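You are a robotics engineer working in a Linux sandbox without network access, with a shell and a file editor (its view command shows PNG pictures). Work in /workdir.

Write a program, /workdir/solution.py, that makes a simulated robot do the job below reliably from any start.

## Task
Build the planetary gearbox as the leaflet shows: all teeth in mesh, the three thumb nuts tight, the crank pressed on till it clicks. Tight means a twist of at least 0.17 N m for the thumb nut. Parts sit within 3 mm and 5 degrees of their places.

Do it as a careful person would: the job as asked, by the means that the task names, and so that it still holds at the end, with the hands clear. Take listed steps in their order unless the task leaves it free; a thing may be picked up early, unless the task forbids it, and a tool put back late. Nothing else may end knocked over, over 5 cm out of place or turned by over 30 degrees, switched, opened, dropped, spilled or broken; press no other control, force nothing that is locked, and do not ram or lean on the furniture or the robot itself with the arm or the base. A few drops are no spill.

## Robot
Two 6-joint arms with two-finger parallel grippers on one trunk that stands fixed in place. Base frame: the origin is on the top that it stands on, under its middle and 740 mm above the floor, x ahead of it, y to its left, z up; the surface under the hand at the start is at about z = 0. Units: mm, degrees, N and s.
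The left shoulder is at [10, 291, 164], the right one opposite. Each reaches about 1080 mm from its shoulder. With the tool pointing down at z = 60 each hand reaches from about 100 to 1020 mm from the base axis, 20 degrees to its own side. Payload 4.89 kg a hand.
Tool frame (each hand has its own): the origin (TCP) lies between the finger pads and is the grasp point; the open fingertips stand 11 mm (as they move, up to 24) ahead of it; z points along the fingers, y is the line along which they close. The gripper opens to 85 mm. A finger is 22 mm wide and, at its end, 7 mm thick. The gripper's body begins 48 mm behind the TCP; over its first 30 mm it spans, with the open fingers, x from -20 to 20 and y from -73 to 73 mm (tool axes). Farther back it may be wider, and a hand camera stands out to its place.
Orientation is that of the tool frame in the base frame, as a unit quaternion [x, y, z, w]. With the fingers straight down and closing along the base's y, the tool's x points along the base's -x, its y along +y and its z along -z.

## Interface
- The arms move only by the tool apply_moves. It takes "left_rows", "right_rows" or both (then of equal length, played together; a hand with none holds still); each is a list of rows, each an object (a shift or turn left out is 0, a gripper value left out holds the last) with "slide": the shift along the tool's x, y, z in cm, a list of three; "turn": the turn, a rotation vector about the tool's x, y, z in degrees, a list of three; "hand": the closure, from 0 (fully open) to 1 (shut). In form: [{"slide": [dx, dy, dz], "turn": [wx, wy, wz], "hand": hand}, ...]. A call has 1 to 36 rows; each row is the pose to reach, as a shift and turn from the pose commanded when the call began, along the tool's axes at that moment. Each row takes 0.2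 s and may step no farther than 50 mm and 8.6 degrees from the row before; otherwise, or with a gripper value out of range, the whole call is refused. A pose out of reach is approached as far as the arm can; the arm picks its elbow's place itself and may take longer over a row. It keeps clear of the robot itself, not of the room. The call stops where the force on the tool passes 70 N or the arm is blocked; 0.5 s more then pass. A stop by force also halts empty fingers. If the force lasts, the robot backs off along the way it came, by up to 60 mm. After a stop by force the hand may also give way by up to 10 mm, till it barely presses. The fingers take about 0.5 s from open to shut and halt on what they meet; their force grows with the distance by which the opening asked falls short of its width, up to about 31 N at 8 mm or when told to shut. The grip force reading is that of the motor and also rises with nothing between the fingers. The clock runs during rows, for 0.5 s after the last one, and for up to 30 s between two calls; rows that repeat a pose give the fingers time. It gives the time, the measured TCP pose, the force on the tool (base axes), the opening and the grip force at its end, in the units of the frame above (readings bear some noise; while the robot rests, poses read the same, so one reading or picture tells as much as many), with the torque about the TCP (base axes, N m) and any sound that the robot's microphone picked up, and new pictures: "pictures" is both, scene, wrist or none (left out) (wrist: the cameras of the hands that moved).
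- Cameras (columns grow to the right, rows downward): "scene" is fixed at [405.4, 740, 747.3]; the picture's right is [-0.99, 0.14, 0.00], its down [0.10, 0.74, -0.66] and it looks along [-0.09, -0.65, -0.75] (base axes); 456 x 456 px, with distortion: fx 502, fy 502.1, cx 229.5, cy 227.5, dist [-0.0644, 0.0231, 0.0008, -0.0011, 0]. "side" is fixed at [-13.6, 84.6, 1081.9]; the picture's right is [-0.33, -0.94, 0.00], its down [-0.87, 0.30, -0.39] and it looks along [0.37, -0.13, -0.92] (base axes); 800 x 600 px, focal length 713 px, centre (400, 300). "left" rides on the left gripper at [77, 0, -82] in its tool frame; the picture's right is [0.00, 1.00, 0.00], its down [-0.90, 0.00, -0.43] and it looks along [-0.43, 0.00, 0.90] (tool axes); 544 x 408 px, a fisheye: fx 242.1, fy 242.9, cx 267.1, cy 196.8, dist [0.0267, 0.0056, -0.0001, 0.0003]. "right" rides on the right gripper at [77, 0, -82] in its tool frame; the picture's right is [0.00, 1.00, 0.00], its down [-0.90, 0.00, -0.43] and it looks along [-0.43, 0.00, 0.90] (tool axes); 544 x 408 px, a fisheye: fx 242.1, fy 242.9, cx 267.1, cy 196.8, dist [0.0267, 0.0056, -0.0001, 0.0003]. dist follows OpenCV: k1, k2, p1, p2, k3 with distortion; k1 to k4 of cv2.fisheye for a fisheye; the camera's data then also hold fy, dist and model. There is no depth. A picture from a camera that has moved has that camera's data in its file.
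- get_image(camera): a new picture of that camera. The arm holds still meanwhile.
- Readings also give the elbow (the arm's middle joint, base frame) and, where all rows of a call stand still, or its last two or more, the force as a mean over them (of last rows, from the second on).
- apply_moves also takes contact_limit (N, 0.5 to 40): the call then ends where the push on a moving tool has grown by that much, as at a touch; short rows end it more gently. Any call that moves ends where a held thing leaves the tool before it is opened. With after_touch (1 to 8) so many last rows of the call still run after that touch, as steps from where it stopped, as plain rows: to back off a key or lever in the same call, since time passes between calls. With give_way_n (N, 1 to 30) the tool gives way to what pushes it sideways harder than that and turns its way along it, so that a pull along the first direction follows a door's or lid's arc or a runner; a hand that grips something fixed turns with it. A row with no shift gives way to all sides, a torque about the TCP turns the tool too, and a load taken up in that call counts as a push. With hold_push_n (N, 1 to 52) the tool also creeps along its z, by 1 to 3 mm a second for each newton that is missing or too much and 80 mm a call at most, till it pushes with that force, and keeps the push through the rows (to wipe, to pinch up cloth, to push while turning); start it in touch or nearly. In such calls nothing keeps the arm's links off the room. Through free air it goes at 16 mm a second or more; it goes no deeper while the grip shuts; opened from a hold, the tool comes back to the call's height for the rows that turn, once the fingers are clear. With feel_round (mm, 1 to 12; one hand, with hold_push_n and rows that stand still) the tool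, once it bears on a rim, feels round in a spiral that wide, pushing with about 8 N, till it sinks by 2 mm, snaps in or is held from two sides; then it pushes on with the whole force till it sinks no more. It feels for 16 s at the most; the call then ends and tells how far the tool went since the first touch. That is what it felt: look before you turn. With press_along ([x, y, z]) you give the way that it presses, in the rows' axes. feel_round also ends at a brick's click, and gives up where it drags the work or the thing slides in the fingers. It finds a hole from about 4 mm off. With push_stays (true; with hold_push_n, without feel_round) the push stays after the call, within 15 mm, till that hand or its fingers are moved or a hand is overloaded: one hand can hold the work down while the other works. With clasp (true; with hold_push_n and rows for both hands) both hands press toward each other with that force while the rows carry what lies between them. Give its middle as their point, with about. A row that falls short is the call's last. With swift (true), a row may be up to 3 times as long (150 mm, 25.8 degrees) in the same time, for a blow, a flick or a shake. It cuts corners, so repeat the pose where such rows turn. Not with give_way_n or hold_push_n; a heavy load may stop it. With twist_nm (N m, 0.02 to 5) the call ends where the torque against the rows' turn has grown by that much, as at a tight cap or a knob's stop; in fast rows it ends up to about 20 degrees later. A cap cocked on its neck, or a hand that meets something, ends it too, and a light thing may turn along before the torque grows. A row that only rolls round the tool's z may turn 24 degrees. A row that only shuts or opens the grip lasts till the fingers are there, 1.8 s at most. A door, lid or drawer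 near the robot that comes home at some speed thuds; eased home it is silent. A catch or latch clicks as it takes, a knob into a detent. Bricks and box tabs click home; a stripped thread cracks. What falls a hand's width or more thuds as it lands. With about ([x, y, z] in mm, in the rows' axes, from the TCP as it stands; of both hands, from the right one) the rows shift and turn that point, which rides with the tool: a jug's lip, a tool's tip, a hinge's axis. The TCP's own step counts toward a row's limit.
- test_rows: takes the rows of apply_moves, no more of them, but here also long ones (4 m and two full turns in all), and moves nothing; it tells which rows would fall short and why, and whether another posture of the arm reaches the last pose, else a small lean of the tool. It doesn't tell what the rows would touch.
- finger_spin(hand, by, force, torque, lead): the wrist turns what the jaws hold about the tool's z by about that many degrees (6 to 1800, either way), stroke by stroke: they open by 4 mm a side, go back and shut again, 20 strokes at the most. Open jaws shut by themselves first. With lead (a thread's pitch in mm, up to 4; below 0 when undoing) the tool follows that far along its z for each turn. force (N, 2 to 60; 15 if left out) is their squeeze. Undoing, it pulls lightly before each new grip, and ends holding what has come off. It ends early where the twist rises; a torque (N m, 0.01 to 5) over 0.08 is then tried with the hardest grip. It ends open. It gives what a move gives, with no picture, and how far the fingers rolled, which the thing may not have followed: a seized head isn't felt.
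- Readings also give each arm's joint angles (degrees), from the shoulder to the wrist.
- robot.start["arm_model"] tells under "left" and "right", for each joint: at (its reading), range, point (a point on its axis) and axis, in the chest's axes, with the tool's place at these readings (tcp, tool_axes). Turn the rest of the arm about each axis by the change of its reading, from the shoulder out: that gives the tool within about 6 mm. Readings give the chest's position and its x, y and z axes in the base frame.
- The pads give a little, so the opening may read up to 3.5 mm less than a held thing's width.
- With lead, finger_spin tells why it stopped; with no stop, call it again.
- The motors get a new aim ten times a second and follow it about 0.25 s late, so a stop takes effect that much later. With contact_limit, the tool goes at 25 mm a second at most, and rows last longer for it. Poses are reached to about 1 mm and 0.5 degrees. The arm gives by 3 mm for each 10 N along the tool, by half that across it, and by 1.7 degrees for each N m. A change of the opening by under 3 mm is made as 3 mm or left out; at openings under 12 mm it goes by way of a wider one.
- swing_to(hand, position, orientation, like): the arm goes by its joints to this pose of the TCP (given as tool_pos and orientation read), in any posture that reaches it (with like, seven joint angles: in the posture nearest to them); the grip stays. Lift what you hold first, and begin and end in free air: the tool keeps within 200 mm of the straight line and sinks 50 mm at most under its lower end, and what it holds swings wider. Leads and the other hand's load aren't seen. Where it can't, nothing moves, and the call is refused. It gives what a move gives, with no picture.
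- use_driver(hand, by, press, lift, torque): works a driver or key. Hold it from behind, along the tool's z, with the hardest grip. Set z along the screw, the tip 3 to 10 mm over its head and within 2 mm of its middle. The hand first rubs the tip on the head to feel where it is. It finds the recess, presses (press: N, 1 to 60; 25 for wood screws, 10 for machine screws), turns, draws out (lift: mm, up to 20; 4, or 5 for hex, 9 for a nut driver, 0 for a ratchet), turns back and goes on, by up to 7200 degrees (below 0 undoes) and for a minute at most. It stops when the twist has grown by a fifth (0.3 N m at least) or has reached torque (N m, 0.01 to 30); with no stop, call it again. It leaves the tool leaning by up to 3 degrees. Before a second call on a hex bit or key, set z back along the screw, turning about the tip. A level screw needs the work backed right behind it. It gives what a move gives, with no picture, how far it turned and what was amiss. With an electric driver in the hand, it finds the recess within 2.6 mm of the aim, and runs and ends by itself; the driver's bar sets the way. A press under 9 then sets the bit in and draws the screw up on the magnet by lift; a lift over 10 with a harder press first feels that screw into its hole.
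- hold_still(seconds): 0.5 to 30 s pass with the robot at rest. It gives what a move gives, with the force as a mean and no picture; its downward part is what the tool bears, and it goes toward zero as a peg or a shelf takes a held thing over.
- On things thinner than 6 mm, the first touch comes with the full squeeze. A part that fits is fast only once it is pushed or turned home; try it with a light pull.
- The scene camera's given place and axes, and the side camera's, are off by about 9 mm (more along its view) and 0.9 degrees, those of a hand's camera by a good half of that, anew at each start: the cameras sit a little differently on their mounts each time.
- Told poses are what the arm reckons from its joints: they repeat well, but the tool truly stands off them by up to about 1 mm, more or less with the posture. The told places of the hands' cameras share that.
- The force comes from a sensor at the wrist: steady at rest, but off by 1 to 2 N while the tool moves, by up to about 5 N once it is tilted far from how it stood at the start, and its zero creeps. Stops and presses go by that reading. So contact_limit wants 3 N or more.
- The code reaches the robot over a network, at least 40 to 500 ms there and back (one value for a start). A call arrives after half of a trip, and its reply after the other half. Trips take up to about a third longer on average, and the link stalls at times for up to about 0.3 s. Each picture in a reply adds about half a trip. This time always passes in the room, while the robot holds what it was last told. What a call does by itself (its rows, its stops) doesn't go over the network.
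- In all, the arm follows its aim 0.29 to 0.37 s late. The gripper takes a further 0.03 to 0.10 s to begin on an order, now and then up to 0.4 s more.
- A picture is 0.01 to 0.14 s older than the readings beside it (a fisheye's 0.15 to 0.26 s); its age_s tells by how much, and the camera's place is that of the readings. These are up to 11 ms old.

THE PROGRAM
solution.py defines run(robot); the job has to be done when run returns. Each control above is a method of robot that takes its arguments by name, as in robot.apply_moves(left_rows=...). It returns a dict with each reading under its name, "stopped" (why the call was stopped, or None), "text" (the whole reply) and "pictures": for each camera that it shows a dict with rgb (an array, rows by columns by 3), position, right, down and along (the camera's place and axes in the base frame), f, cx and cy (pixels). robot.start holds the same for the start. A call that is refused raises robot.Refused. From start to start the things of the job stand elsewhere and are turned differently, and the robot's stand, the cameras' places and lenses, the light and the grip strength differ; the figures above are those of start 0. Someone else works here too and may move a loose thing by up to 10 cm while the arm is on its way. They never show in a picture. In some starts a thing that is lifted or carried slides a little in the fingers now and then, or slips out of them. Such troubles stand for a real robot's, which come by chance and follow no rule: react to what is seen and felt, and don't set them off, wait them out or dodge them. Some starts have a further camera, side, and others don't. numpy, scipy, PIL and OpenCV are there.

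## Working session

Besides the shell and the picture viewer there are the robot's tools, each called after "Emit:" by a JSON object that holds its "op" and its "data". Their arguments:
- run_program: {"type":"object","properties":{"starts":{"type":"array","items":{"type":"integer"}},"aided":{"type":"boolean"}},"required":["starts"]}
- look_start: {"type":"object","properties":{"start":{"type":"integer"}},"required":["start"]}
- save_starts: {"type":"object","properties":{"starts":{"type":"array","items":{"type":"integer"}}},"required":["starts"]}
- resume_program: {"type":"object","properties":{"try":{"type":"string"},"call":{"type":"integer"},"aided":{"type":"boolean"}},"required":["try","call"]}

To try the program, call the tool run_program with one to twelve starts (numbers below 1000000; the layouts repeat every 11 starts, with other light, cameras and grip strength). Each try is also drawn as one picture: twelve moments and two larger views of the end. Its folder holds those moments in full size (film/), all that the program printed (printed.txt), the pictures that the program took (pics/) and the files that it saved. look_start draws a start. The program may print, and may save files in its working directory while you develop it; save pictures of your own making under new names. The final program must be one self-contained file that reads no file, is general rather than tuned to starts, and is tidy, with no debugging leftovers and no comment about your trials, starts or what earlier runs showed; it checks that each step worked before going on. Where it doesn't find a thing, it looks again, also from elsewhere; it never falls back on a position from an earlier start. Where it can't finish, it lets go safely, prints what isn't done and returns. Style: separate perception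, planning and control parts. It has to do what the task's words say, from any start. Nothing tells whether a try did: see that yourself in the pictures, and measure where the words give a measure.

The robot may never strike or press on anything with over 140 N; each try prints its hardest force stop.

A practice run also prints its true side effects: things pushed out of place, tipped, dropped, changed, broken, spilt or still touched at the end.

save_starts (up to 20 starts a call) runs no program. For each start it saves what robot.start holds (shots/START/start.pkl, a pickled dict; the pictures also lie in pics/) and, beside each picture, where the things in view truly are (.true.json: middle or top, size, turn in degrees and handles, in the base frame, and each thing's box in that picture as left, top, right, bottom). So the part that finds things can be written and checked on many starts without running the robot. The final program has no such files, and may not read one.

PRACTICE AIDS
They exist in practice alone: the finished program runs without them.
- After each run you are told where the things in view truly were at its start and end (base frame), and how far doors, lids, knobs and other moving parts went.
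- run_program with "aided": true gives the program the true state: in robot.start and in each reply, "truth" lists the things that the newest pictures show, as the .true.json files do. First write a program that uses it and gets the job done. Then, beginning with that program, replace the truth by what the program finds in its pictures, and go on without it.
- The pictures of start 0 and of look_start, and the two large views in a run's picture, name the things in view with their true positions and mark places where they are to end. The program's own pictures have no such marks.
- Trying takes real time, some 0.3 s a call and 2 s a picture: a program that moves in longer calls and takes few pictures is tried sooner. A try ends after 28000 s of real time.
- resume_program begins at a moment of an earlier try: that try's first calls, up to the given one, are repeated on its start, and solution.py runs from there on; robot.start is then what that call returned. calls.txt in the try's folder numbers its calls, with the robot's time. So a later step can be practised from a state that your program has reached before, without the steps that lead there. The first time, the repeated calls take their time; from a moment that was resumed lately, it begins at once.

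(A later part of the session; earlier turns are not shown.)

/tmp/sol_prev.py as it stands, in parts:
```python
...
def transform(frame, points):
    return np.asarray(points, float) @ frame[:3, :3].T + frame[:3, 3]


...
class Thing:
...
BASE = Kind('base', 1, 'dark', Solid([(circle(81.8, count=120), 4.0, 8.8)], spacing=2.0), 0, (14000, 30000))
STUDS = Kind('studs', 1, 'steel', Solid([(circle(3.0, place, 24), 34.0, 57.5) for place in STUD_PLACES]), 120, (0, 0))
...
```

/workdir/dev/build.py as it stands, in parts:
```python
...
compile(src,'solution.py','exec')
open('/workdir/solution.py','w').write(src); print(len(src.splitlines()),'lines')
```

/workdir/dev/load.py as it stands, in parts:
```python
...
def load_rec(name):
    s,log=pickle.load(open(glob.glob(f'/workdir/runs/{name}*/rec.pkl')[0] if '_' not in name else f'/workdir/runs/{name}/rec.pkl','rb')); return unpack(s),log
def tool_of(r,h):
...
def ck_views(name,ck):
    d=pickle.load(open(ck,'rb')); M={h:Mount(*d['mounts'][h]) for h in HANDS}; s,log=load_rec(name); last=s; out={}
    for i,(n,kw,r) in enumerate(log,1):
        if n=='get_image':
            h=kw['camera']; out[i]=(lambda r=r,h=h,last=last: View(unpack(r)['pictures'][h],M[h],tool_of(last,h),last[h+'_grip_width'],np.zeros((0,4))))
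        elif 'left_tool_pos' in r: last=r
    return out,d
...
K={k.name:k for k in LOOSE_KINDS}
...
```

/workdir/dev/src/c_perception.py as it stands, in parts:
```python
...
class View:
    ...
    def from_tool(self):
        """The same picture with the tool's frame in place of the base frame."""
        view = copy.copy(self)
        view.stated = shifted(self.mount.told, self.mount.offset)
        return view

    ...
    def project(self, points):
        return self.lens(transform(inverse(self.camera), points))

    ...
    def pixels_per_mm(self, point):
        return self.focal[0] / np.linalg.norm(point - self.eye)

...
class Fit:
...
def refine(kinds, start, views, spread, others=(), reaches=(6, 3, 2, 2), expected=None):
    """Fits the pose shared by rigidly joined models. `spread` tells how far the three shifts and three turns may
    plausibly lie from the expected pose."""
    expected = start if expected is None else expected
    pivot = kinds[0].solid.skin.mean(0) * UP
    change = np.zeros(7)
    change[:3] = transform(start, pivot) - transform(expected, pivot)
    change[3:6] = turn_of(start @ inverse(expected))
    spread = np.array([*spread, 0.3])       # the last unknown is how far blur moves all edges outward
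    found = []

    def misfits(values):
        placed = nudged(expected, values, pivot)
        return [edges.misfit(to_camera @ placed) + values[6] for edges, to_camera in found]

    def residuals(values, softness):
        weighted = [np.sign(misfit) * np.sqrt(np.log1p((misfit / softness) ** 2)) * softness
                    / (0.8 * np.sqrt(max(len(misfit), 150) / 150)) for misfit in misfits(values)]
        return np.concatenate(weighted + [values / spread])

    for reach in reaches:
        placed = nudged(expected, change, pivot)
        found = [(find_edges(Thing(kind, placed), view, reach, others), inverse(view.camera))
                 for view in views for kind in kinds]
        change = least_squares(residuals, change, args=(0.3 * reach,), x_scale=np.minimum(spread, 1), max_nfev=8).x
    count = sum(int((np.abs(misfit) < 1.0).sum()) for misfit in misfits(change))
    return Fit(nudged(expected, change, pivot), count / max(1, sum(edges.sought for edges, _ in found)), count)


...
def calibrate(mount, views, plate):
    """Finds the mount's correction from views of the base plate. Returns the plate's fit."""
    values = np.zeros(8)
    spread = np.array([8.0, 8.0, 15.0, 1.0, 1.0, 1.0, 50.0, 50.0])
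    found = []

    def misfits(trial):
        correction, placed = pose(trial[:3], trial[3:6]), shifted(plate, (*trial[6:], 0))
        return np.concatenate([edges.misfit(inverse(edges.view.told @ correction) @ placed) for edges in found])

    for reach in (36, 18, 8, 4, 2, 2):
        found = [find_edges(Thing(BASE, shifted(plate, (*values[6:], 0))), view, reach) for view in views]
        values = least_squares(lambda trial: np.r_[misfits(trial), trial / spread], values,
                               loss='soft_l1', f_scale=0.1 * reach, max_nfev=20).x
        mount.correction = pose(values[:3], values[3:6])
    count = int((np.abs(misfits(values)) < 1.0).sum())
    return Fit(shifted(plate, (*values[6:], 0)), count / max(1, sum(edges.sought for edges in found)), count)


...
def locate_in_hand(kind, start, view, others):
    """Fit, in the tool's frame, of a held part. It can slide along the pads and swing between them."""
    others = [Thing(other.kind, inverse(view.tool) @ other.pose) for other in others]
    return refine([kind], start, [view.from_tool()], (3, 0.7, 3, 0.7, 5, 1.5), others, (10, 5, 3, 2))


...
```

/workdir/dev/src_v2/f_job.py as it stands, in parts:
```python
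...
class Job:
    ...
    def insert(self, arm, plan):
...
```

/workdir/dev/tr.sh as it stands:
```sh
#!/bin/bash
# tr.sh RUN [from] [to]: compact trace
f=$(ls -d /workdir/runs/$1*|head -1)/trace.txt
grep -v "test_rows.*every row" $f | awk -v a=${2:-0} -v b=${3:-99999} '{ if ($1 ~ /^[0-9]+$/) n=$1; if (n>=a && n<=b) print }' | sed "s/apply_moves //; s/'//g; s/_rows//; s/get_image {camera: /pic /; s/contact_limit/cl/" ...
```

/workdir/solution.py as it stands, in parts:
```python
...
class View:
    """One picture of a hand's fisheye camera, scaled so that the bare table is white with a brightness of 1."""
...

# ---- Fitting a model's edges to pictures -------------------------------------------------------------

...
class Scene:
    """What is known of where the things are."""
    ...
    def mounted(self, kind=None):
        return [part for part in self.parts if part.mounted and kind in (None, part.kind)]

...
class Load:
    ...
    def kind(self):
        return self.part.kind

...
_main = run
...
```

```bash
cd /workdir; W=260 dev/tr.sh 020_start0 | grep -E "#|STOP|finger_spin" | grep -vE "#     (ring|planet|sun|base)|# plan|# new|both fit|top fit" | cut -c1-200 | sed -n 1,70p
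```

```text
   # calib left [ 76.83   0.04 -81.99] [ 0.33 -0.03  0.04] 0.9739389426656738 [-3.    1.08  2.52] [-0.47 -0.02  0.12] [270.25 -39.94   0.2 ] yaw -8.92 tilt 0.01 0.8436194895591648
   # calib right [ 76.94   0.02 -81.69] [-1.11 -0.49 -0.  ] 0.9730320699708455 [-5.32 -0.57 -4.76] [-0.17 -0.11 -0.22] [270.16 -40.21   0.26] yaw -9.09 tilt 0.01 0.8109090909090909
   # ===== ring gear checkpoint 66
   # gripped 12.0 12.0 seen [-0.07  0.14 -0.06] [0.  0.3 0.1] 0.82 729
   # in hand [-0.11 -0.05 -0.25] [ 0.11 -0.38  0.22] 0.85 751 moved 0.42
   # in hand [-0.11  0.06 -0.15] [ 0.1  -0.28  0.23] 0.85 751 moved 0.37
87 {left: 18, cl: 5.0} t=142.8 p=[238.2, -87.1, 37.7] F=[-0.1, -0.3, 1.1] M=[-0.02, -0.07, 0.02] w=12.0 g=31.1 STOP row 18 (left hand): TOUCH 
   # stopped at 9.84 [ 0.19 -0.1 ] [-0.06  0.14 -0.2 ]
   # seated ring gear [ 0.03  0.01 -0.33] -0.0 0.79 1139
   # ===== planet carrier checkpoint 90
   # gripped 10.0 10.0 seen [ 0.26  0.07 -0.38] [-0.17 -0.49 -0.22] 0.96 227
   # in hand [-0.1   0.3   0.34] [ 0.04  0.15 -0.  ] 0.95 224 moved 0.48
105 {left: 9, cl: 3.0} t=178.1 p=[317.4, 363.4, 34.7] F=[0.0, -0.3, 0.8] M=[0.04, 0.01, 0.0] w=10.0 g=30.5 STOP row 9 (left hand): TOUCH 
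   # gripped 20.0 20.0 seen [ 0.15  0.1  -0.15] [0.19 0.05 0.11] 0.9 203
   # in hand [-0.18  0.12  0.18] [-0.2  -0.27 -0.11] 0.91 205 moved 0.28
   # in hand [-0.14  0.12  0.04] [-0.39 -0.05 -0.12] 0.92 206 moved 0.23
125 {left: 36, cl: 5.0} t=211.5 p=[299.0, -29.1, 35.4] F=[-0.1, -0.6, 1.2] M=[0.09, -0.04, 0.02] w=20.0 g=30.5 STOP row 36 (left hand): TOUCH 
   # stopped at 9.85 [ 0.54 -0.21] [-0.05 -0.02 -0.08]
   # seated planet carrier [-0.13 -0.08  0.93] -0.0 0.88 256
   # ===== planet gear checkpoint 128
   # gripped 19.2 20.0 seen [-0.88  0.09  0.7 ] [ 0.11 -0.41 -0.32] 0.74 68
   # in hand [ 1.21  0.04 -1.25] [ 0.16  0.25 -0.01] 0.8 74 moved 1.72
   # SLID
   # in hand [ 0.2   0.36 -1.28] [ 0.2  -1.95 -0.87] 0.87 81 moved 1.41
146 {left: 27, cl: 5.0} t=240.6 p=[245.1, -17.7, 75.8] F=[0.4, -0.5, 2.1] M=[0.07, 0.03, 0.03] w=19.2 g=30.8 STOP row 5 (left hand): TOUCH 
   # stopped at 39.22 [ 0.19 -0.94] [ 0.26 -0.02  0.12]
147 {left: 8, hold_push_n: 9.0, feel_round: 2.5} t=248.9 p=[242.1, -17.0, 55.4] F=[-0.8, -0.5, 2.3] M=[0.13, -0.06, 0.03] w=19.2 g=30.8 STOP row 8 (left hand): it sank and bears again, or is held from
148 {left: 4, cl: 5.0} t=250.3 p=[242.3, -17.2, 55.4] F=[-0.2, -0.9, 2.0] M=[0.12, -0.04, 0.03] w=19.2 g=31.1 STOP row 4 (left hand): TOUCH 
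   # stopped at 18.81 [-2.37 -0.8 ] [-0.11 -0.12 -0.  ]
   # seated planet gear [-0.57 -0.11  0.12] 1.3 0.77 133
   # ===== planet gear checkpoint 151
   # gripped 20.0 20.0 seen [-1.22  0.25  0.71] [ 0.1  -0.81  0.93] 0.81 74
   # in hand [-0.28 -0.08  0.32] [-0.13  0.21 -0.24] 0.9 82 moved 0.47
   # in hand [ 1.16  0.38 -1.26] [-0.1   0.27 -0.64] 0.74 69 moved 1.73
   # SLID
171 {right: 26, cl: 5.0} t=293.5 p=[266.5, -75.0, 55.7] F=[0.5, -0.4, 1.1] M=[0.02, 0.06, 0.0] w=20.0 g=30.6 STOP row 24 (right hand): TOUCH 
   # stopped at 19.18 [0.18 0.45] [-0.19  0.29  0.02]
   # seated planet gear [0.79 0.47 1.3 ] -1.7 0.62 121
   # ===== planet gear checkpoint 174
   # gripped 19.2 20.0 seen [-0.46  0.15  0.52] [ 0.24  0.   -0.48] 0.78 70
   # in hand [-0.33 -0.07  0.32] [-0.13  0.08 -0.28] 1.0 91 moved 0.48
   # in hand [ 0.79  0.05 -0.79] [ 0.37  0.08 -0.38] 0.88 83 moved 1.12
194 {left: 26, cl: 5.0} t=330.6 p=[304.9, -26.2, 56.0] F=[-0.6, -1.1, 1.7] M=[0.12, -0.06, 0.02] w=19.2 g=30.6 STOP row 26 (left hand): TOUCH 
   # stopped at 17.86 [ 0.47 -0.58] [ 0.    0.28 -0.14]
   # seated planet gear [-0.29 -0.77  0.8 ] 0.4 0.74 158
   # ===== sun gear checkpoint 197
   # gripped 17.6 18.0 seen [-1.28  0.21  1.43] [0.11 0.56 0.73] 0.74 86
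   # in hand [ 0.4   0.12 -1.31] [-0.55 -0.86 -0.17] 0.79 90 moved 1.46
   # in hand [ 1.6   0.07 -3.73] [-0.1  -2.44 -0.61] 0.82 92 moved 4.36
   # SLID
215 {left: 28, cl: 5.0} t=358.7 p=[274.6, -39.4, 89.4] F=[0.2, -1.5, 1.4] M=[0.22, 0.02, 0.02] w=17.6 g=31.1 STOP row 4 (left hand): TOUCH 
   # stopped at 43.42 [ 0.51 -0.25] [ 0.04 -0.19 -0.12]
216 {left: 8, hold_push_n: 9.0, feel_round: 2.5} t=364.2 p=[271.1, -39.8, 67.6] F=[-0.6, -0.3, 1.2] M=[0.07, -0.11, 0.01] w=17.6 g=30.9 STOP row 8 (left hand): it sank and bears again, or is held from
217 {left: 7, cl: 5.0} t=365.5 p=[271.1, -40.0, 67.6] F=[-0.8, -0.7, 1.1] M=[0.08, -0.14, 0.0] w=17.6 g=30.8 STOP row 4 (left hand): TOUCH 
   # stopped at 21.6 [-2.71 -0.92] [-0.11 -0.01  0.  ]
219 {left: 1, cl: 5.0} t=368.0 p=[272.2, -39.4, 70.5] F=[0.3, -0.9, 0.0] M=[0.09, -0.13, 0.02] w=17.6 g=31.1 STOP row 1 (left hand): TOUCH 
220 {left: 10, cl: 5.0} t=369.7 p=[272.6, -39.6, 67.6] F=[-0.6, -0.6, 1.6] M=[0.07, -0.09, 0.03] w=17.6 g=30.7 STOP row 5 (left hand): TOUCH 
   # stopped at 21.62 [-1.37 -0.71] [-0.13 -0.31 -2.27]
221 {left: 8, hold_push_n: 9.0, feel_round: 2.5} t=375.4 p=[270.2, -41.4, 67.4] F=[-1.7, -1.2, 1.4] M=[0.02, -0.09, 0.01] w=17.6 g=30.8 STOP row 8 (left hand): it sank and bears again, or is held from
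222 {left: 7, cl: 5.0} t=376.7 p=[270.1, -41.5, 67.4] F=[-1.1, -1.0, 0.8] M=[0.06, -0.05, 0.01] w=17.6 g=30.9 STOP row 4 (left hand): TOUCH 
   # stopped at 21.39 [-3.6  -2.43] [0.   0.   0.11]
224 {left: 2, cl: 5.0} t=379.5 p=[273.2, -39.3, 70.3] F=[-0.1, -0.7, 0.2] M=[0.1, -0.02, 0.01] w=17.6 g=31.2 STOP row 2 (left hand): TOUCH 
225 {left: 10, cl: 5.0} t=381.3 p=[273.1, -39.6, 67.8] F=[-1.0, -0.7, 0.8] M=[0.1, -0.14, 0.01] w=17.6 g=31.0 STOP row 5 (left hand): TOUCH 
   # stopped at 21.85 [-1.28 -0.46] [-0.29  0.14  0.09]
227 {left: 7, cl: 5.0} t=399.9 p=[267.9, -38.1, 67.5] F=[0.2, 3.5, 1.4] M=[0.1, -0.07, 0.02] w=17.6 g=30.4 STOP row 4 (left hand): TOUCH 
   # stopped at 21.51 [-6.05  1.48] [0.13 0.01 0.92]
229 {left: 2, cl: 5.0} t=402.4 p=[268.9, -39.3, 71.1] F=[3.5, -0.7, 0.3] M=[0.08, -0.23, 0.02] w=17.6 g=31.1 STOP row 2 (left hand): TOUCH 
230 {left: 11, cl: 5.0} t=404.2 p=[269.3, -39.1, 67.5] F=[-1.0, -0.9, 1.1] M=[0.14, -0.13, 0.01] w=17.6 g=31.1 STOP row 6 (left hand): TOUCH 
   # stopped at 21.55 [-5.03 -0.22] [-0.05  0.16 -5.01]
232 {left: 7, cl: 5.0} t=422.9 p=[266.4, -36.5, 67.7] F=[-1.0, -4.0, 1.0] M=[-0.13, 0.03, 0.01] w=17.6 g=30.9 STOP row 4 (left hand): TOUCH 
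```

```bash
cd /workdir; ls runs; ls runs/020_start6 | head -40; for r in 011 012 013 014 015 016; do echo == $r; grep -E "finger_spin|twist" runs/${r}_*/trace.txt | sed "s/'//g" | cut -c1-420 | tail -7; done
```

```text
002_start0
003_start0
004_start0
005_start0
006_start6
007_start0
007_start1
007_start10
007_start2
007_start3
007_start4
007_start5
007_start6
007_start7
007_start8
007_start9
008_start6
009_start6
010_start0
011_start0
012_start0
013_start0
014_start0
015_start0
016_start0
017_start0
018_start0
019_start0
020_start0
020_start1
020_start6
020_start8
ck110.pkl
ck131.pkl
ck152.pkl
ck175.pkl
ck196.pkl
ck219.pkl
ck235.pkl
ck263.pkl
ck284.pkl
ck294.pkl
ck327.pkl
ck360.pkl
ck377.pkl
ck417.pkl
ck434.pkl
ck457.pkl
ck65.pkl
ck89.pkl
pics
printed.txt
solution.py
trace.txt
== 011
5 finger_spin {hand: left, by: 360, lead: 1.0, force: 15} t=663.7 p=[280.7, 29.0, 81.2] F=[-0.2, -0.5, 0.5] M=[0.07, -0.03, 0.03] w=35.2 g=0.0  fingers rolled: 360.0 | strokes: 3
7 finger_spin {hand: left, by: 360, lead: 1.0, force: 15} t=691.9 p=[280.8, 29.8, 80.1] F=[0.0, -0.9, 0.2] M=[0.13, -0.03, 0.01] w=35.2 g=0.1  fingers rolled: 360.0 | strokes: 3
9 finger_spin {hand: left, by: 360, lead: 1.0, force: 15} t=719.4 p=[281.9, 30.1, 79.6] F=[0.1, -0.6, 0.4] M=[0.07, 0.0, 0.03] w=35.2 g=0.0  fingers rolled: 360.0 | strokes: 3
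11 finger_spin {hand: left, by: 360, lead: 1.0, force: 15} t=746.5 p=[281.8, 30.3, 79.5] F=[-0.3, -0.5, 0.6] M=[0.08, -0.04, 0.03] w=35.2 g=0.1  fingers rolled: 360.0 | strokes: 3
== 012
1 finger_spin {hand: left, by: 900, lead: 1.0, force: 15, torque: 0.25} t=811.1 p=[281.6, 31.2, 76.1] F=[0.1, -0.9, 0.3] M=[0.13, 0.0, 0.01] w=35.2 g=0.0 STOP the twist at the wrist rose to the torque asked for fingers rolled: 731.0 | strokes: 7 | stopped: the twist at the wrist rose to the torque asked for
   # ] | right_orientation: [0.001, 1.0, 0.0, 0.002] | right_contact_force: [0.2, 0.3, 0.4] | right_mean force: [0.35, 0.4, 0.19] | right_wrist_torque: [-0.05, 0.01, 0.0] | right_grip_width: 37.6 | right_gripper_force: 0.0 | right_joint angles: [-31.6, -11.0, 0.0, 102.7, 91.8, 89.9, -31.5] | right_elbow: [-6.1, -371.0, 580.9] | chest position: [-0.2, -0.0, 164.0] | chest axes: [[1.0, 0.0, 0.0], [0.0, 1.0, 0.0], [0.0,
3 finger_spin {hand: left, by: 900, lead: 1.0, force: 15, torque: 0.25} t=823.6 p=[282.0, 31.3, 76.1] F=[-0.3, -0.9, 0.4] M=[0.11, -0.05, 0.04] w=35.2 g=0.1 STOP the twist at the wrist rose to the torque asked for fingers rolled: 1.0 | strokes: 2 | stopped: the twist at the wrist rose to the torque asked for
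   #  | right_orientation: [0.001, 1.0, 0.0, 0.002] | right_contact_force: [0.0, 0.0, 0.2] | right_mean force: [0.34, 0.42, 0.22] | right_wrist_torque: [-0.02, -0.01, 0.01] | right_grip_width: 37.6 | right_gripper_force: 0.1 | right_joint angles: [-31.6, -11.0, 0.0, 102.7, 91.8, 89.9, -31.5] | right_elbow: [-6.1, -371.0, 580.9] | chest position: [-0.2, -0.0, 164.0] | chest axes: [[1.0, 0.0, 0.0], [0.0, 1.0, 0.0], [0.
== 013
11 apply_moves {left_rows: 12, twist_nm: 0.08, hold_push_n: 4.0} t=762.0 p=[281.3, 30.5, 77.2] F=[-5.3, 1.3, 4.8] M=[0.11, -0.1, 0.06] w=23.6 g=31.1  
19 apply_moves {left_rows: 12, twist_nm: 0.08, hold_push_n: 4.0} t=774.9 p=[281.8, 30.4, 75.5] F=[-0.6, 3.9, 6.1] M=[0.12, 0.09, 0.07] w=23.6 g=31.0  
27 apply_moves {left_rows: 12, twist_nm: 0.08, hold_push_n: 4.0} t=785.5 p=[282.1, 30.5, 73.8] F=[-0.3, -0.5, 1.3] M=[0.07, 0.02, 0.0] w=22.8 g=31.0 STOP stopped in row 5 (left hand): the torque grew by the amount asked; the commanded pose is now the measured one 
== 014
1 finger_spin {hand: left, by: 900, lead: 1.0, force: 15, torque: 0.25} t=811.1 p=[282.1, 31.4, 76.2] F=[0.1, -0.9, 0.3] M=[0.13, 0.0, 0.01] w=35.2 g=0.1 STOP the twist at the wrist rose to the torque asked for fingers rolled: 731.0 | strokes: 7 | stopped: the twist at the wrist rose to the torque asked for
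== 015
10 apply_moves {left_rows: 12, twist_nm: 0.15} t=821.8 p=[281.6, 31.7, 76.6] F=[-0.1, -0.6, 0.9] M=[0.08, -0.06, -0.15] w=22.8 g=30.9 STOP stopped in row 11 (left hand): the torque grew by the amount asked; the commanded pose is now the measured one 
15 apply_moves {left_rows: 12, twist_nm: 0.2} t=825.5 p=[281.6, 31.7, 76.6] F=[0.3, -0.2, 1.2] M=[0.05, 0.0, -0.13] w=22.8 g=30.9 STOP stopped in row 3 (left hand): the torque grew by the amount asked; the commanded pose is now the measured one 
20 apply_moves {left_rows: 12, twist_nm: 0.25} t=829.3 p=[281.7, 31.8, 76.6] F=[0.7, -0.5, 0.5] M=[0.09, -0.04, -0.13] w=22.8 g=30.9 STOP stopped in row 3 (left hand): the torque grew by the amount asked; the commanded pose is now the measured one 
25 apply_moves {left_rows: 12, twist_nm: 0.3} t=833.0 p=[281.9, 31.9, 76.7] F=[0.8, -0.2, 0.0] M=[0.02, -0.04, -0.11] w=22.8 g=30.6 STOP stopped in row 3 (left hand): the torque grew by the amount asked; the commanded pose is now the measured one 
30 apply_moves {left_rows: 12, twist_nm: 0.35} t=836.9 p=[282.2, 32.0, 76.7] F=[0.0, -1.1, 0.8] M=[0.14, -0.11, 0.0] w=23.2 g=30.9 STOP stopped in row 3 (left hand): the torque grew by the amount asked; the commanded pose is now the measured one 
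35 apply_moves {left_rows: 12, twist_nm: 0.45} t=843.0 p=[282.5, 32.0, 76.7] F=[-0.3, -0.8, 0.6] M=[0.11, -0.06, 0.15] w=23.6 g=30.6  
38 finger_spin {hand: left, by: 120, lead: 1.0, force: 40, torque: 0.4} t=862.0 p=[283.4, 30.6, 77.1] F=[-0.1, -0.6, 0.2] M=[0.07, -0.02, 0.03] w=36.0 g=0.1  fingers rolled: 120.0 | strokes: 3
== 016
```

```bash
cd /workdir; cat dev/x/nut5.py dev/x/crank3.py; cat dev/off/ck.py dev/off/plan.py
```

```text
def run(robot):
    job=restore(robot,'/workdir/runs/011_start0/ck363.pkl'); sc=job.scene
    arm=job.arms['left']; arm._read(robot.start); arm.aim=arm.tool
    def spin(a,step): return [arm.aim@pose(turn=(0,0,x)) for x in np.arange(step,a+step/100,step)]
    def truth():
        r=robot.get_image(camera='left'); T=r['truth']; T=T['things'] if isinstance(T,dict) else T
        b=[t for t in T if t['name']=='gearbox base']; n=[t for t in T if t['name']=='thumb nut' and t['centre'][2]>40]
        note('tool',round(tool_yaw(arm.tool),1),'base',[t['yaw'] for t in b],'nut',[(t['yaw'],t['centre'][2]) for t in n], round(_time.time()%1000))
    truth()
    arm.follow([shifted(p,(0,0,1.0)) for p in spin(-168,-24)])
    for tw in (.1,.15,.2,.25,.3,.35,.45):
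        arm.shut(); truth()
        arm.follow(spin(24,2),twist_nm=tw); truth()
        arm.set_opening(31)
    r=robot.finger_spin(hand='left',by=120,lead=1.0,force=40,torque=0.4); arm._read(r); truth()
def run(robot):
    job=restore(robot,'/workdir/runs/017_start0/ck374.pkl'); sc=job.scene
    arm=job.arms['right']; arm._read(robot.start); arm.aim=arm.tool
    job.held=job.load=None
    arm.shut()
    arm.feel(shifted(arm.aim,-40*UP),4.0,1.5); note('top',arm.tool[2,3]-24.1)
    for f in (15,22,28,34,42):
        arm.follow([arm.aim]*8,hold_push_n=f); arm.aim=arm.tool
        note(f,arm.tool[2,3]-24.1,{k:v for k,v in arm.reply.items() if not k.startswith(('left','right','chest','text'))})
    arm.rise(45)
    v=job.look_at(arm,np.array([271,-40,65.]),120,130,slant=29)
    f=refine([CRANK],upright(271,-40,62,30),[v],(2,2,5,1,1,5)); note(show(f.pose),f.support)
import sys; sys.path.insert(0,'/workdir/dev')
from load import *
import load
def job_of(path):
    d=pickle.load(open(path,'rb')); job=Job.__new__(Job); job.arms={}; job.load=job.lost_at=None; vars(job).update(d.get('extra',{}))
    for h in HANDS:
        a=job.arms[h]=Arm.__new__(Arm); vars(a).update(d['arms'][h]); a.mount=Mount(*d['mounts'][h])
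        a.chain=Chain(d['start']['arm_model'][h],np.array(d['start']['chest position']))
    job.scene=Scene(np.eye(4)); job.scene.leaflet=d['leaflet']; job.scene.base=d['base']
    job.scene.parts=[Thing(K[n],p,m) for n,p,m in d['parts']]
    if d.get('load'):
        h,n,p,g,lp,ls=d['load']; job.load=Load(job.arms[h],Thing(K[n],p),Grip(*g),lp,ls)
    return job
import sys; sys.path.insert(0,'/workdir/dev')
from load import *
import load
from lay import truth
K={k.name:k for k in LOOSE_KINDS}
load.note=lambda *a:None
for k in map(int,sys.argv[1:]):
    s=pickle.load(open(f'/workdir/shots/{k}/start.pkl','rb'))
    job=Job.__new__(Job); job.load=job.lost_at=None; job.arms={}
    for h in HANDS:
        a=job.arms[h]=Arm.__new__(Arm); a.hand=h; a.chain=Chain(s['arm_model'][h],np.array(s['chest position'])); a.aim=job.parking(a); a.opening=85; a.joints=a.chain.joints(a.aim)
    lf,base,parts=pickle.load(open(f'/workdir/dev/off/scene{k}.pkl','rb'))
    sc=job.scene=Scene(np.eye(4)); sc.leaflet=lf; sc.base=base; sc.parts=[Thing(K[n],at_height(p,0) if tilt_of(p)<10 else p if n=='crank' else upright(*p[:2,3])) for n,p in parts]
    out=[]
    for kind in STEPS:
        part=min(sc.loose(kind), key=lambda part: flat_distance(part.centre, sc.base[:3, 3]))
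        for _ in range(4):
            t0=time.time()
            try: p=job.plan(part)
            except Setback as e: out.append(f'{kind.name} NOPLAN {part.centre.round()}'); p=Plan('left',None,seats(kind,sc)[0],True); part.pose=p.goal; part.mounted=True; break
            arm=job.arms[p.hand]; pick=part.pose@p.grip.tool; room=job.room(arm,None,True); dt=time.time()-t0
            vp=next(room.viewpoints(part.centre,tool_yaw(pick),165,p.grip.opening),None)
            hov=shifted(pick,HOVER*UP); flags=''
            if vp is None: flags+=' NOVIEW'
            else:
                if next(room.routes(arm.aim,vp,p.grip.opening),None) is None: flags+=' NOROUTE1'
                if next(room.routes(vp,hov,p.grip.opening),None) is None: flags+=' NOROUTE2'
            L=Thing(kind,inverse(p.grip.tool)); room=job.room(arm,part,True)
            if next(room.routes(hov,shifted(p.goal@p.grip.tool,(82-p.goal[2,3] if p.mounts else 45)*UP),p.grip.width,L),None) is None: flags+=' NOROUTE3'
            out.append(f"{kind.name[:4]}:{p.hand[0]}"+('' if p.mounts else f"(move {180-tilt_of(pick):.0f}>{180-tilt_of(p.goal@p.grip.tool):.0f} {flat_distance(part.centre,p.goal[:3,3]):.0f}mm {dt:.1f}s)")+flags)
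            part.pose=p.goal
            if p.mounts: part.mounted=True; break
    print(k,' '.join(out),flush=True)
```

```bash
cd /workdir; cat > dev/off/replay.py <<'E'
"""replay.py RUN: runs RUN's own solution.py against its record; logs args of locate_in_hand and Scene.track -> dev/off/RUN.calls.pkl"""
import sys,pickle,os,cv2,types,numpy as np
name=sys.argv[1]; d=f'/workdir/runs/{name}'
s,log=pickle.load(open(d+'/rec.pkl','rb'))
def unpack(r):
    r=dict(r)
    if r.get('pictures'): r['pictures']={k:{**p,'rgb':cv2.imdecode(p['rgb'],1)} for k,p in r['pictures'].items()}
    return r
os.makedirs('/tmp/rp_'+name,exist_ok=True); os.chdir('/tmp/rp_'+name)
m=types.ModuleType('sol'); sys.modules['sol']=m; exec(compile(open(d+'/solution.py').read(),'sol','exec'),m.__dict__)
class Done(BaseException): pass
class R:
    start=unpack(s); i=0
    class Refused(Exception): pass
    def __getattr__(self,n):
        def call(**kw):
            if R.i>=len(log): raise Done
            nn,k,r=log[R.i]; R.i+=1
            if nn!=n: print('diverged',R.i,nn,n); raise Done
            if 'refused' in r: raise R.Refused(r['refused'])
            return unpack(r)
        return call
out=[]
init=m.View.__init__
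def vinit(self,*a): init(self,*a); self.n=R.i
m.View.__init__=vinit
lih=m.locate_in_hand
def lih2(kind,start,view,others):
    out.append(('hand',view.n,kind.name,start,[(o.kind.name,o.pose) for o in others],sys._getframe(1).f_code.co_name)); return lih(kind,start,view,others)
m.locate_in_hand=lih2
tr=m.Scene.track
def tr2(self,views,load=None):
    out.append(('track',[v.n for v in views],self.base,[(p.kind.name,p.pose) for p in self.mounted()],load and (load.kind.name,load.pose))); return tr(self,views,load)
m.Scene.track=tr2
m.note=lambda *a:None; m.checkpoint=lambda j:''
try: m._main(R())
except (Done,Exception) as e: print('end',repr(e),R.i,len(log))
pickle.dump(out,open(f'/workdir/dev/off/{name}.calls.pkl','wb'))
E
(OMP_NUM_THREADS=1 timeout 500 python dev/off/replay.py 020_start1 > /tmp/r1.txt 2>&1 &) ; OMP_NUM_THREADS=1 timeout 500 python dev/off/replay.py 020_start0 2>&1 | tail -3;  OMP_NUM_THREADS=1 timeout 300 python dev/off/replay.py 020_start8 2>&1 | tail -3; tail -3 /tmp/r1.txt
```

```text
Setback: the sun gear does not go down onto its seat.
Setback: the gearbox is not where it was.
end Setback('the gearbox is not where it was') 437 437
Setback: the gearbox is not where it was.
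Setback: the gearbox is not where it was.
end Setback('the gearbox is not where it was') 574 574
Setback: the gearbox is not where it was.
Setback: a part slipped out of the right hand.
end Setback('a part slipped out of the right hand') 454 454
```

```bash
cd /workdir; cp -r dev/src dev/src_v3; python - <<'E'
s=open('dev/src/c_perception.py').read()
s=s.replace('''        change = least_squares(residuals, change, args=(0.3 * reach,), x_scale=np.minimum(spread, 1), max_nfev=8).x
''','''        change = change + least_squares(lambda step: residuals(change + step, 0.3 * reach), np.zeros(7),
                                        x_scale=np.minimum(spread, 1), max_nfev=10).x
''')
s=s.replace('''        values = least_squares(lambda trial: np.r_[misfits(trial), trial / spread], values,
                               loss='soft_l1', f_scale=0.1 * reach, max_nfev=20).x
''','''        values = values + least_squares(lambda step: np.r_[misfits(values + step), (values + step) / spread],
                                        np.zeros(8), loss='soft_l1', f_scale=0.1 * reach, max_nfev=20).x
''')
open('dev/src/c_perception.py','w').write(s)
E
cat > dev/off/hand.py <<'E'
import sys; sys.path.insert(0,'/workdir/dev')
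from load import *
import load; load.note=lambda *a:None
KK={**K,'base':BASE,'studs':STUDS}
for name in sys.argv[1:]:
    V,ck=ck_views(name,sorted(glob.glob(f'/workdir/runs/{name}/ck*.pkl'))[0])
    for c in pickle.load(open(f'/workdir/dev/off/{name}.calls.pkl','rb')):
        if c[0]!='hand': continue
        _,n,k,start,others,who=c; v=V[n](); kind=K[k]; others=[Thing(KK[a],b) for a,b in others]
        if who=='pick':
            f=locate_in_hand(kind,start,v,others); seen=f.pose; t=v.from_tool(); P=Thing(kind,start).points
            d=np.linalg.norm(t.project(transform(seen,kind.solid.sparse))-t.project(P),axis=1).mean()/t.pixels_per_mm(P.mean(0))
            print(f'\n{n} {k[:9]:9s} g {d:.1f} s{f.support:.2f}',end=' | ')
        else:
            f=locate_in_hand(kind,seen,v,others); t=v.from_tool(); P=Thing(kind,seen).points
            d=np.linalg.norm(t.project(Thing(kind,f.pose).points)-t.project(P),axis=1).mean()/t.pixels_per_mm(P.mean(0))
            m=np.linalg.norm(Thing(kind,f.pose).points-P,axis=1).mean()
            print(f'{d:.1f} ({m:.1f}) s{f.support:.2f} n{f.count}',end='; ')
E
(OMP_NUM_THREADS=1 python dev/off/hand.py 020_start1 > /tmp/r1.txt 2>&1 &) ; OMP_NUM_THREADS=1 python dev/off/hand.py 020_start0 020_start8;  cat /tmp/r1.txt
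```

```text
77 ring gear g 0.3 s0.83 | 0.3 (0.4) s0.85 n753; 0.3 (0.4) s0.85 n752; 
99 planet ca g 0.2 s0.96 | 0.2 (0.5) s0.95 n224; 
116 planet ca g 0.1 s0.91 | 0.1 (0.3) s0.91 n205; 0.2 (0.2) s0.92 n208; 
137 planet ge g 0.3 s0.74 | 0.3 (1.7) s0.80 n74; 0.7 (2.6) s0.85 n81; 
162 planet ge g 0.6 s0.81 | 0.1 (0.5) s0.89 n81; 0.5 (1.8) s0.74 n69; 
185 planet ge g 0.2 s0.78 | 0.1 (0.5) s1.00 n91; 0.3 (1.1) s0.88 n83; 
206 sun gear  g 0.5 s0.74 | 0.3 (1.7) s0.76 n86; 0.6 (4.5) s0.80 n89; 1.2 (1.5) s0.79 n89; 
266 sun gear  g 0.3 s0.85 | 0.3 (0.6) s0.90 n102; 0.2 (0.6) s0.88 n101; 
289 sun gear  g 0.4 s0.70 | 0.3 (1.0) s0.74 n86; 0.6 (4.6) s0.82 n94; 1.2 (1.8) s0.77 n83; 
349 sun gear  g 0.5 s0.69 | 0.4 (0.6) s0.76 n90; 0.4 (0.6) s0.82 n97; 
372 sun gear  g 0.3 s0.72 | 0.2 (1.6) s0.72 n83; 0.7 (4.4) s0.81 n92; 1.3 (2.0) s0.73 n78; 
430 sun gear  g 0.3 s0.82 | 0.2 (0.5) s0.90 n100; 
78 ring gear g 0.2 s0.84 | 0.1 (0.2) s0.78 n703; 0.1 (0.3) s0.76 n681; 
100 planet ca g 0.4 s0.88 | 0.0 (0.1) s0.91 n207; 
117 planet ca g 0.1 s0.78 | 0.1 (0.2) s0.84 n191; 0.2 (0.3) s0.81 n181; 
138 planet ge g 0.2 s0.87 | 0.1 (0.2) s1.00 n86; 0.2 (0.6) s0.85 n78; 
159 planet ge g 0.5 s0.90 | 0.3 (0.7) s0.88 n28; 0.6 (1.7) s0.88 n64; 
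200 planet ge g 0.3 s0.71 | 0.1 (0.2) s0.97 n88; 0.4 (2.1) s0.82 n76; 
221 sun gear  g 0.4 s0.66 | 0.6 (0.8) s0.84 n92; 
238 sun gear  g 0.3 s0.73 | 0.6 (3.0) s0.84 n97; 0.8 (3.3) s0.68 n81; 
261 spacer    g 0.5 s1.00 | 0.2 (0.2) s0.67 n16; 0.0 (0.6) s1.00 n23; 
284 spacer    g 0.2 s1.00 | 0.1 (0.3) s0.74 n17; 0.2 (0.3) s0.48 n11; 
307 spacer    g 0.2 s1.00 | 0.1 (0.7) s1.00 n23; 0.1 (0.4) s1.00 n23; 
330 spacer    g 0.8 s1.00 | 0.1 (0.5) s1.00 n23; 0.1 (0.4) s1.00 n23; 
353 spacer    g 0.1 s1.00 | 0.0 (0.1) s1.00 n23; 0.1 (0.1) s1.00 n23; 
376 spacer    g 0.2 s1.00 | 0.0 (0.1) s1.00 n23; 0.0 (0.1) s1.00 n23; 
397 bearing b g 0.3 s0.66 | 2.0 (3.2) s0.46 n185; 2.4 (3.9) s0.51 n252; 
420 thumb nut g 0.1 s0.95 | 0.2 (0.7) s1.00 n55; 0.4 (0.5) s0.87 n47; 
456 thumb nut g 0.4 s1.00 | 0.2 (0.3) s1.00 n58; 
475 thumb nut g 0.2 s1.00 | 0.1 (0.7) s1.00 n56; 0.1 (0.4) s1.00 n56; 
498 thumb nut g 0.7 s1.00 | 0.2 (0.3) s0.98 n55; 0.1 (0.5) s1.00 n57; 
521 thumb nut g 0.4 s0.98 | 0.1 (0.7) s0.84 n46; 0.1 (0.4) s1.00 n56; 
544 thumb nut g 0.4 s0.98 | 0.4 (0.7) s0.96 n54; 0.1 (0.3) s1.00 n56; 
567 thumb nut g 0.5 s1.00 | 0.3 (0.8) s0.95 n40; 
77 ring gear g 0.9 s0.76 | 0.1 (0.2) s0.70 n625; 0.2 (0.2) s0.71 n627; 
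100 planet ca g 0.4 s0.92 | 0.2 (0.7) s0.95 n146; 
117 planet ca g 0.4 s0.88 | 1.0 (1.8) s0.89 n201; 1.0 (1.7) s0.88 n198; 
138 planet ge g 0.6 s0.88 | 1.4 (3.5) s0.79 n69; 1.4 (3.0) s0.74 n65; 
159 planet ge g 0.5 s0.92 | 0.3 (0.7) s0.83 n78; 0.1 (0.5) s0.81 n74; 
180 planet ge g 0.9 s0.88 | 0.3 (1.0) s0.91 n84; 0.3 (1.2) s0.89 n82; 
201 sun gear  g 0.4 s0.74 | 0.3 (1.0) s0.82 n94; 0.6 (1.2) s0.73 n87; 
222 spacer    g 0.3 s0.92 | 0.1 (0.1) s0.48 n12; 0.0 (0.1) s0.48 n11; 
245 spacer    g 0.1 s1.00 | 0.1 (0.2) s1.00 n22; 0.1 (0.1) s0.73 n16; 
266 spacer    g 0.1 s1.00 | 0.1 (0.2) s1.00 n21; 
283 spacer    g 0.4 s0.91 | 0.0 (0.0) s0.91 n20; 0.0 (0.1) s1.00 n22; 
304 bearing b g 0.5 s0.69 | 0.2 (0.3) s0.56 n370; 0.1 (0.3) s0.76 n498; 
327 thumb nut g 0.5 s0.98 | 0.2 (0.7) s0.98 n51; 0.2 (0.5) s0.91 n48; 
363 thumb nut g 0.4 s1.00 | 0.1 (0.3) s0.95 n55; 0.1 (0.4) s1.00 n58; 
386 thumb nut g 0.3 s0.95 | 1.7 (8.2) s0.73 n37; 0.2 (1.4) s0.93 n51; 
420 thumb nut g 0.3 s0.94 | 0.1 (0.4) s1.00 n52; 0.2 (0.2) s1.00 n52; 
443 thumb nut g 0.2 s0.98 | 0.1 (0.6) s1.00 n56; 0.9 (1.4) s1.00 n56; 
```

```bash
cd /workdir; W=250 dev/tr.sh 020_start1 434 460 | grep -v "#     " | cut -c1-220; echo; W=250 dev/tr.sh 020_start8 150 240 | grep -E "#|STOP" | grep -vE "#     (ring|planet|sun|base)|# plan|both fit" | cut -c1-200;  W=250 dev/tr.sh 020_start8 392 414 | grep -v "#     " | cut -c1-200
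```

```text
434 {right: 9} t=856.6 p=[347.9, -310.1, 109.9] F=[-0.4, 0.1, 0.7] M=[-0.05, -0.04, 0.0] w=36.0 g=0.0  
   # plan thumb nut right True part [ 348.6  -309.64    0.  ] yaw -2.48 tilt 0.00 pick yaw 73 tilt 0 goal [349.75  58.52  50.  ] yaw 0.00 tilt 0.00 tilt 0
436 {right: 4} t=858.7 p=[367.3, -250.3, 90.5] F=[-0.9, 0.2, 0.4] M=[-0.07, -0.09, 0.0] w=36.0 g=0.0  
437 pic right}  
   # top fit [ 348.22 -309.69   -0.09] yaw 1.90 tilt 0.00 1.0 132
   # new crank [ 387.22 -415.14   11.89] yaw 157.23 tilt 90.00 0.79 0
   # plan thumb nut right True part [ 348.22 -309.69   -0.09] yaw 1.90 tilt 0.00 pick yaw 77 tilt 0 goal [349.75  58.52  50.  ] yaw 0.00 tilt 0.00 tilt 0
439 {right: 4} t=861.5 p=[347.6, -309.4, 72.4] F=[-0.4, 0.3, 0.8] M=[-0.09, -0.03, 0.01] w=36.0 g=0.1  
440 pic right}  
   # both fit [ 348.21 -309.68    0.17] yaw 2.22 tilt 0.00 0.98 254 close 0.99 125
441 {right: 12, cl: 6.0} t=864.9 p=[348.1, -309.5, 27.2] F=[-0.6, 0.0, 0.8] M=[-0.04, -0.06, 0.03] w=36.0 g=0.1  
442 {right: 1} t=866.0 p=[348.1, -309.5, 27.2] F=[-0.4, 0.4, 1.4] M=[-0.08, -0.03, 0.02] w=23.6 g=40.6  
443 pic right}  
   # gripped 23.6 23.5 seen [-0.48  0.06  0.02] [ 0.01 -2.29  0.02] 0.98 55
444 {right: 6} t=868.1 p=[347.8, -309.5, 72.2] F=[-0.7, 0.5, -0.1] M=[-0.11, -0.09, 0.03] w=23.6 g=40.7  
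446 {right: 18} t=872.7 p=[366.6, 118.7, 131.5] F=[-0.6, 0.2, 0.7] M=[-0.07, -0.09, 0.01] w=23.6 g=41.6  
447 pic right}  
   # in hand [-0.24  0.    0.43] [-0.01  1.01 -0.01] 1.0 56 moved 0.56
449 {right: 6} t=875.2 p=[306.8, 143.2, 215.9] F=[-0.2, 0.2, 0.1] M=[-0.06, -0.02, 0.0] w=23.6 g=41.1  
450 pic right}  
   # find gearbox [294.16  94.14   9.81] yaw 7.40 tilt 0.00 0.5321321321321322
   # SETBACK the gearbox is not where it was checkpoint 450
452 {right: 20} t=880.8 p=[348.7, -309.3, 71.2] F=[-0.5, 0.4, 0.3] M=[-0.08, -0.05, 0.02] w=22.9 g=40.6  
453 pic right}  
   # in hand [0.39 0.12 1.46] [-0.04  2.29  0.01] 1.0 56 moved 1.42
454 {right: 10, cl: 5.0} t=882.4 p=[348.8, -309.7, 55.5] F=[-0.4, 0.8, 1.3] M=[-0.16, -0.04, 0.02] w=0.0 g=33.5 STOP row 5 (right hand): the held thing left the tool; the commanded pose is now the measured one 
   # SETBACK a part slipped out of the right hand checkpoint 454
   # Traceback (most recent call last):
  File "solution.py", line 1894, in run
    _main(_REC)
    ~~~~~^^^^^^
  File "solution.py", line 1853, in run
    Job(robot).build()
    ~~~~~~~~~~~~~~~~^^
  File "solution.py", line 1847, in build
    self.persist(self.mount, kind)
    ~~~~~~~~~~~~^^^^^^^^^^^^^^^^^^
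  File "solution.py", line 1832, in persist
    self.recover()
    ~~~~~~~~~~~~^^
  File "solution.py", line 1825, in recover
    self.put_down(load.part.pose)
    ~~~~~~~~~~~~~^^^^^^^^^^^^^^^^
  File "solution.py", line 1687, in put_down
    if arm.feel(shifted(tool, 4.0 * UP), 5.0, 4.0):
       ~~~~~~~~^^^^^^^^^^^^^^^^^^^^^^^^^^^^^^^^^^^
  File "solution.py", line 1377, in feel
    return self.follow(line(self.aim, goal, step), cl=limit)
           ~~~~~~~~~~~^^^^^^^^^^^^^^^^^^^^^^^^^^^^^^^^^^^^^^^^^^^^^^^^^
  File "solution.py", line 1347, in follow
    self._halt(poses)
    ~~~~~~~~~~^^^^^^^
  File "solution.py", line 1359, in _halt
    raise Setback(fa part slipped out of the {self.hand} hand)
<run_path>.Setback: a part slipped out of the right hand


   # seated planet gear [-0.21 -0.49  0.07] 0.1 0.69 146
   # ===== planet gear checkpoint 150
   # top fit [326.47 461.95  -0.1 ] yaw 8.41 tilt 0.00 0.74 170
   # gripped 20.1 20.0 seen [-1.1  -0.16  0.6 ] [-0.01 -1.04  0.38] 0.9 81
   # in hand [ 0.35 -0.29 -0.5 ] [ 0.22  0.19 -0.35] 0.87 27 moved 0.66
   # in hand [ 1.26  0.51 -1.23] [ 0.07  2.74 -1.34] 0.88 64 moved 1.72
   # SLID
168 {left: 26, cl: 5.0} t=270.4 p=[153.6, 116.9, 76.3] F=[-0.6, -1.2, 1.2] M=[0.15, -0.11, 0.02] w=20.1 g=28.6 STOP row 6 (left hand): TOUCH 
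   # stopped at 39.35 [ 0.98 -1.17] [-0.16 -0.17 -0.05]
170 {left: 24, cl: 5.0} t=289.1 p=[156.4, 117.0, 75.8] F=[1.0, -0.7, 1.8] M=[0.07, 0.08, 0.02] w=20.1 g=28.4 STOP row 4 (left hand): TOUCH 
   # stopped at 38.85 [ 3.83 -0.97] [-0.23 -0.07  0.36]
173 {left: 27, cl: 5.0} t=292.9 p=[153.4, 117.6, 76.0] F=[0.5, -1.0, 1.1] M=[0.13, 0.07, 0.03] w=20.1 g=29.1 STOP row 5 (left hand): TOUCH 
   # stopped at 39.05 [ 0.7  -0.36] [-0.02 -0.15  0.41]
175 {left: 24, cl: 5.0} t=311.6 p=[152.0, 118.3, 76.0] F=[0.7, -0.5, 1.6] M=[0.0, 0.1, 0.0] w=20.1 g=29.5 STOP row 3 (left hand): TOUCH 
   # stopped at 39.05 [-0.58 -0.  ] [-0.23 -0.08  0.47]
178 {left: 28, cl: 5.0} t=315.7 p=[152.4, 117.6, 75.9] F=[0.6, -0.7, 0.3] M=[0.09, 0.09, 0.01] w=20.1 g=28.5 STOP row 6 (left hand): TOUCH 
   # stopped at 38.95 [-0.21 -0.37] [ 0.03 -0.09 -0.22]
179 {left: 8, hold_push_n: 9.0, feel_round: 2.5} t=323.5 p=[152.8, 121.3, 66.7] F=[0.3, -0.5, 2.3] M=[0.14, 0.09, 0.0] w=20.1 g=29.0 STOP row 8 (left hand): it sank and bears again, or is held from tw
180 {left: 15, cl: 5.0} t=324.8 p=[152.8, 121.3, 66.7] F=[0.7, -0.7, 1.3] M=[0.05, 0.06, 0.01] w=20.1 g=29.2 STOP row 3 (left hand): TOUCH 
   # stopped at 29.75 [-0.35  3.34] [0. 0. 0.]
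183 {left: 18, cl: 5.0} t=328.8 p=[152.4, 117.8, 66.9] F=[-0.4, -1.2, 0.5] M=[0.16, -0.01, 0.01] w=20.1 g=28.9 STOP row 5 (left hand): TOUCH 
   # stopped at 29.95 [-0.42 -0.14] [-0.02 -0.06  0.22]
186 {left: 18, cl: 5.0} t=334.7 p=[152.1, 117.4, 58.8] F=[-0.5, -1.0, 0.0] M=[0.03, -0.02, 0.01] w=20.1 g=28.7 STOP row 13 (left hand): TOUCH 
   # stopped at 21.85 [-0.57 -0.79] [-0.28  0.09  0.11]
188 {left: 3, cl: 5.0} t=353.6 p=[147.7, 118.6, 55.0] F=[3.3, 2.0, 1.1] M=[0.1, -0.05, -0.04] w=19.7 g=28.8 STOP row 3 (left hand): TOUCH 
   # stopped at 18.06 [-4.67  0.86] [ 0.11  0.02 -0.11]
   # seated planet gear [-0.09 -0.42 -0.14] 5.2 0.7 100
   # ===== planet gear checkpoint 191
   # top fit [449.31 479.22  -0.01] yaw 8.99 tilt 0.00 0.77 178
   # gripped 20.1 20.0 seen [-0.71 -0.1   0.66] [-0.05  0.25 -0.25] 0.71 65
   # in hand [-0.11 -0.06  0.1 ] [-0.13  0.02 -0.16] 0.97 88 moved 0.18
   # in hand [ 1.41  0.05 -1.54] [ 0.28 -0.05  0.55] 0.82 76 moved 2.1
   # SLID
209 {left: 26, cl: 5.0} t=387.4 p=[205.6, 89.7, 55.7] F=[0.0, -1.1, 1.3] M=[0.13, 0.01, 0.0] w=20.1 g=29.1 STOP row 24 (left hand): TOUCH 
   # stopped at 19.41 [ 0.1  -0.49] [-0.05 -0.41 -0.28]
   # seated planet gear [ 0.25 -0.46 -0.04] 0.2 0.59 110
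   # ===== sun gear checkpoint 212
   # top fit [260.61 338.97   0.03] yaw 71.99 tilt 0.00 0.87 206
   # gripped 17.7 18.0 seen [-1.5   0.01  1.87] [ 0.38 -0.87  0.28] 0.68 65
   # in hand [-0.24 -0.16  0.22] [-0.49  0.16 -0.64] 0.81 84 moved 0.52
227 {left: 9, cl: 3.0} t=413.1 p=[283.8, 340.5, 48.9] F=[0.5, -1.4, 1.5] M=[0.17, 0.03, -0.03] w=17.7 g=28.8 STOP row 9 (left hand): TOUCH 
   # top fit [280.55 340.19   0.05] yaw 72.00 tilt 0.00 0.85 203
   # gripped 17.7 18.0 seen [-0.7   0.04  1.63] [-0.5   1.19  0.16] 0.74 86
393 {right: 4} t=692.0 p=[178.2, -145.3, 75.0] F=[0.3, 0.6, 0.0] M=[-0.09, 0.03, 0.0] w=42.8 g=0.1  
394 pic right}  
   # both fit [ 178.71 -145.15    0.04] yaw 91.27 tilt 0.00 0.79 1628 close 0.75 668
395 {right: 12, cl: 6.0} t=695.6 p=[178.7, -145.1, 30.5] F=[0.2, 0.6, 0.5] M=[-0.11, 0.05, 0.0] w=42.8 g=0.0  
396 {right: 1} t=697.3 p=[178.7, -145.1, 30.6] F=[0.0, 0.5, 0.4] M=[-0.09, 0.02, 0.0] w=32.0 g=29.0  
397 pic right}  
   # gripped 32.0 31.0 seen [ 0.   -0.09 -0.49] [0.11 1.53 0.09] 0.67 288
398 {right: 6} t=699.4 p=[178.4, -145.3, 75.6] F=[0.2, 0.4, -0.2] M=[-0.05, 0.05, -0.01] w=32.0 g=28.7  
400 {right: 12} t=702.9 p=[232.0, 152.9, 126.9] F=[0.2, 0.2, 0.0] M=[-0.06, 0.04, 0.0] w=32.0 g=28.7  
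401 pic right}  
   # in hand [-0.25  0.03 -3.25] [-0.2  -1.26 -0.12] 0.46 182 moved 3.26
403 {right: 7} t=705.6 p=[178.1, 122.8, 112.1] F=[0.2, 0.5, 0.2] M=[-0.08, 0.05, -0.01] w=32.0 g=28.7  
404 pic right}  
   # in hand [ 0.12 -0.32  1.06] [ 1.21  0.3  -0.02] 0.53 266 moved 1.12
405 {right: 3, cl: 5.0} t=707.5 p=[177.8, 122.8, 101.7] F=[0.0, 0.6, 0.2] M=[-0.1, -0.01, 0.03] w=32.0 g=29.0  
406 {right: 30, cl: 5.0} t=714.3 p=[178.1, 122.4, 75.2] F=[0.1, 0.5, 0.8] M=[-0.08, 0.02, 0.0] w=32.0 g=28.8 STOP row 30 (right hand): TOUCH 
   # stopped at 44.93 [ 0.11 -0.09] [ 0.06 -0.04  0.07]
407 {right: 1} t=715.8 p=[178.0, 122.4, 75.1] F=[0.0, 0.6, 0.3] M=[-0.1, 0.01, -0.01] w=38.1 g=0.1  
408 {right: 6} t=717.7 p=[177.9, 122.3, 120.0] F=[0.1, 0.3, 0.1] M=[-0.05, 0.04, 0.0] w=38.1 g=0.1  
409 pic right}  
   # seated bearing bridge [0. 0. 0.] 0.0 0.57 431
   # ===== thumb nut checkpoint 409
   # plan thumb nut left True part [ 330.37 -191.81   -0.01] yaw 0.88 tilt 0.00 pick yaw 1 tilt 0 goal [144.29 183.29  50.  ] yaw 0.00 tilt 0.00 tilt 0
411 {right: 28} t=725.5 p=[480.8, -519.2, 331.2] F=[0.4, 0.7, 0.3] M=[-0.11, 0.09, -0.01] w=38.1 g=0.0  
413 {left: 31} t=732.5 p=[393.4, -191.0, 90.5] F=[1.7, -0.6, 0.0] M=[0.07, 0.26, 0.0] w=22.4 g=0.0  
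414 pic left}  
   # top fit [ 331.8  -192.14   -0.06] yaw 0.48 tilt 0.00 1.0 130
   # plan thumb nut left True part [ 331.8  -192.14   -0.06] yaw 0.48 tilt 0.00 pick yaw 0 tilt 0 goal [144.29 183.29  50.  ] yaw 0.00 tilt 0.00 tilt 0
```

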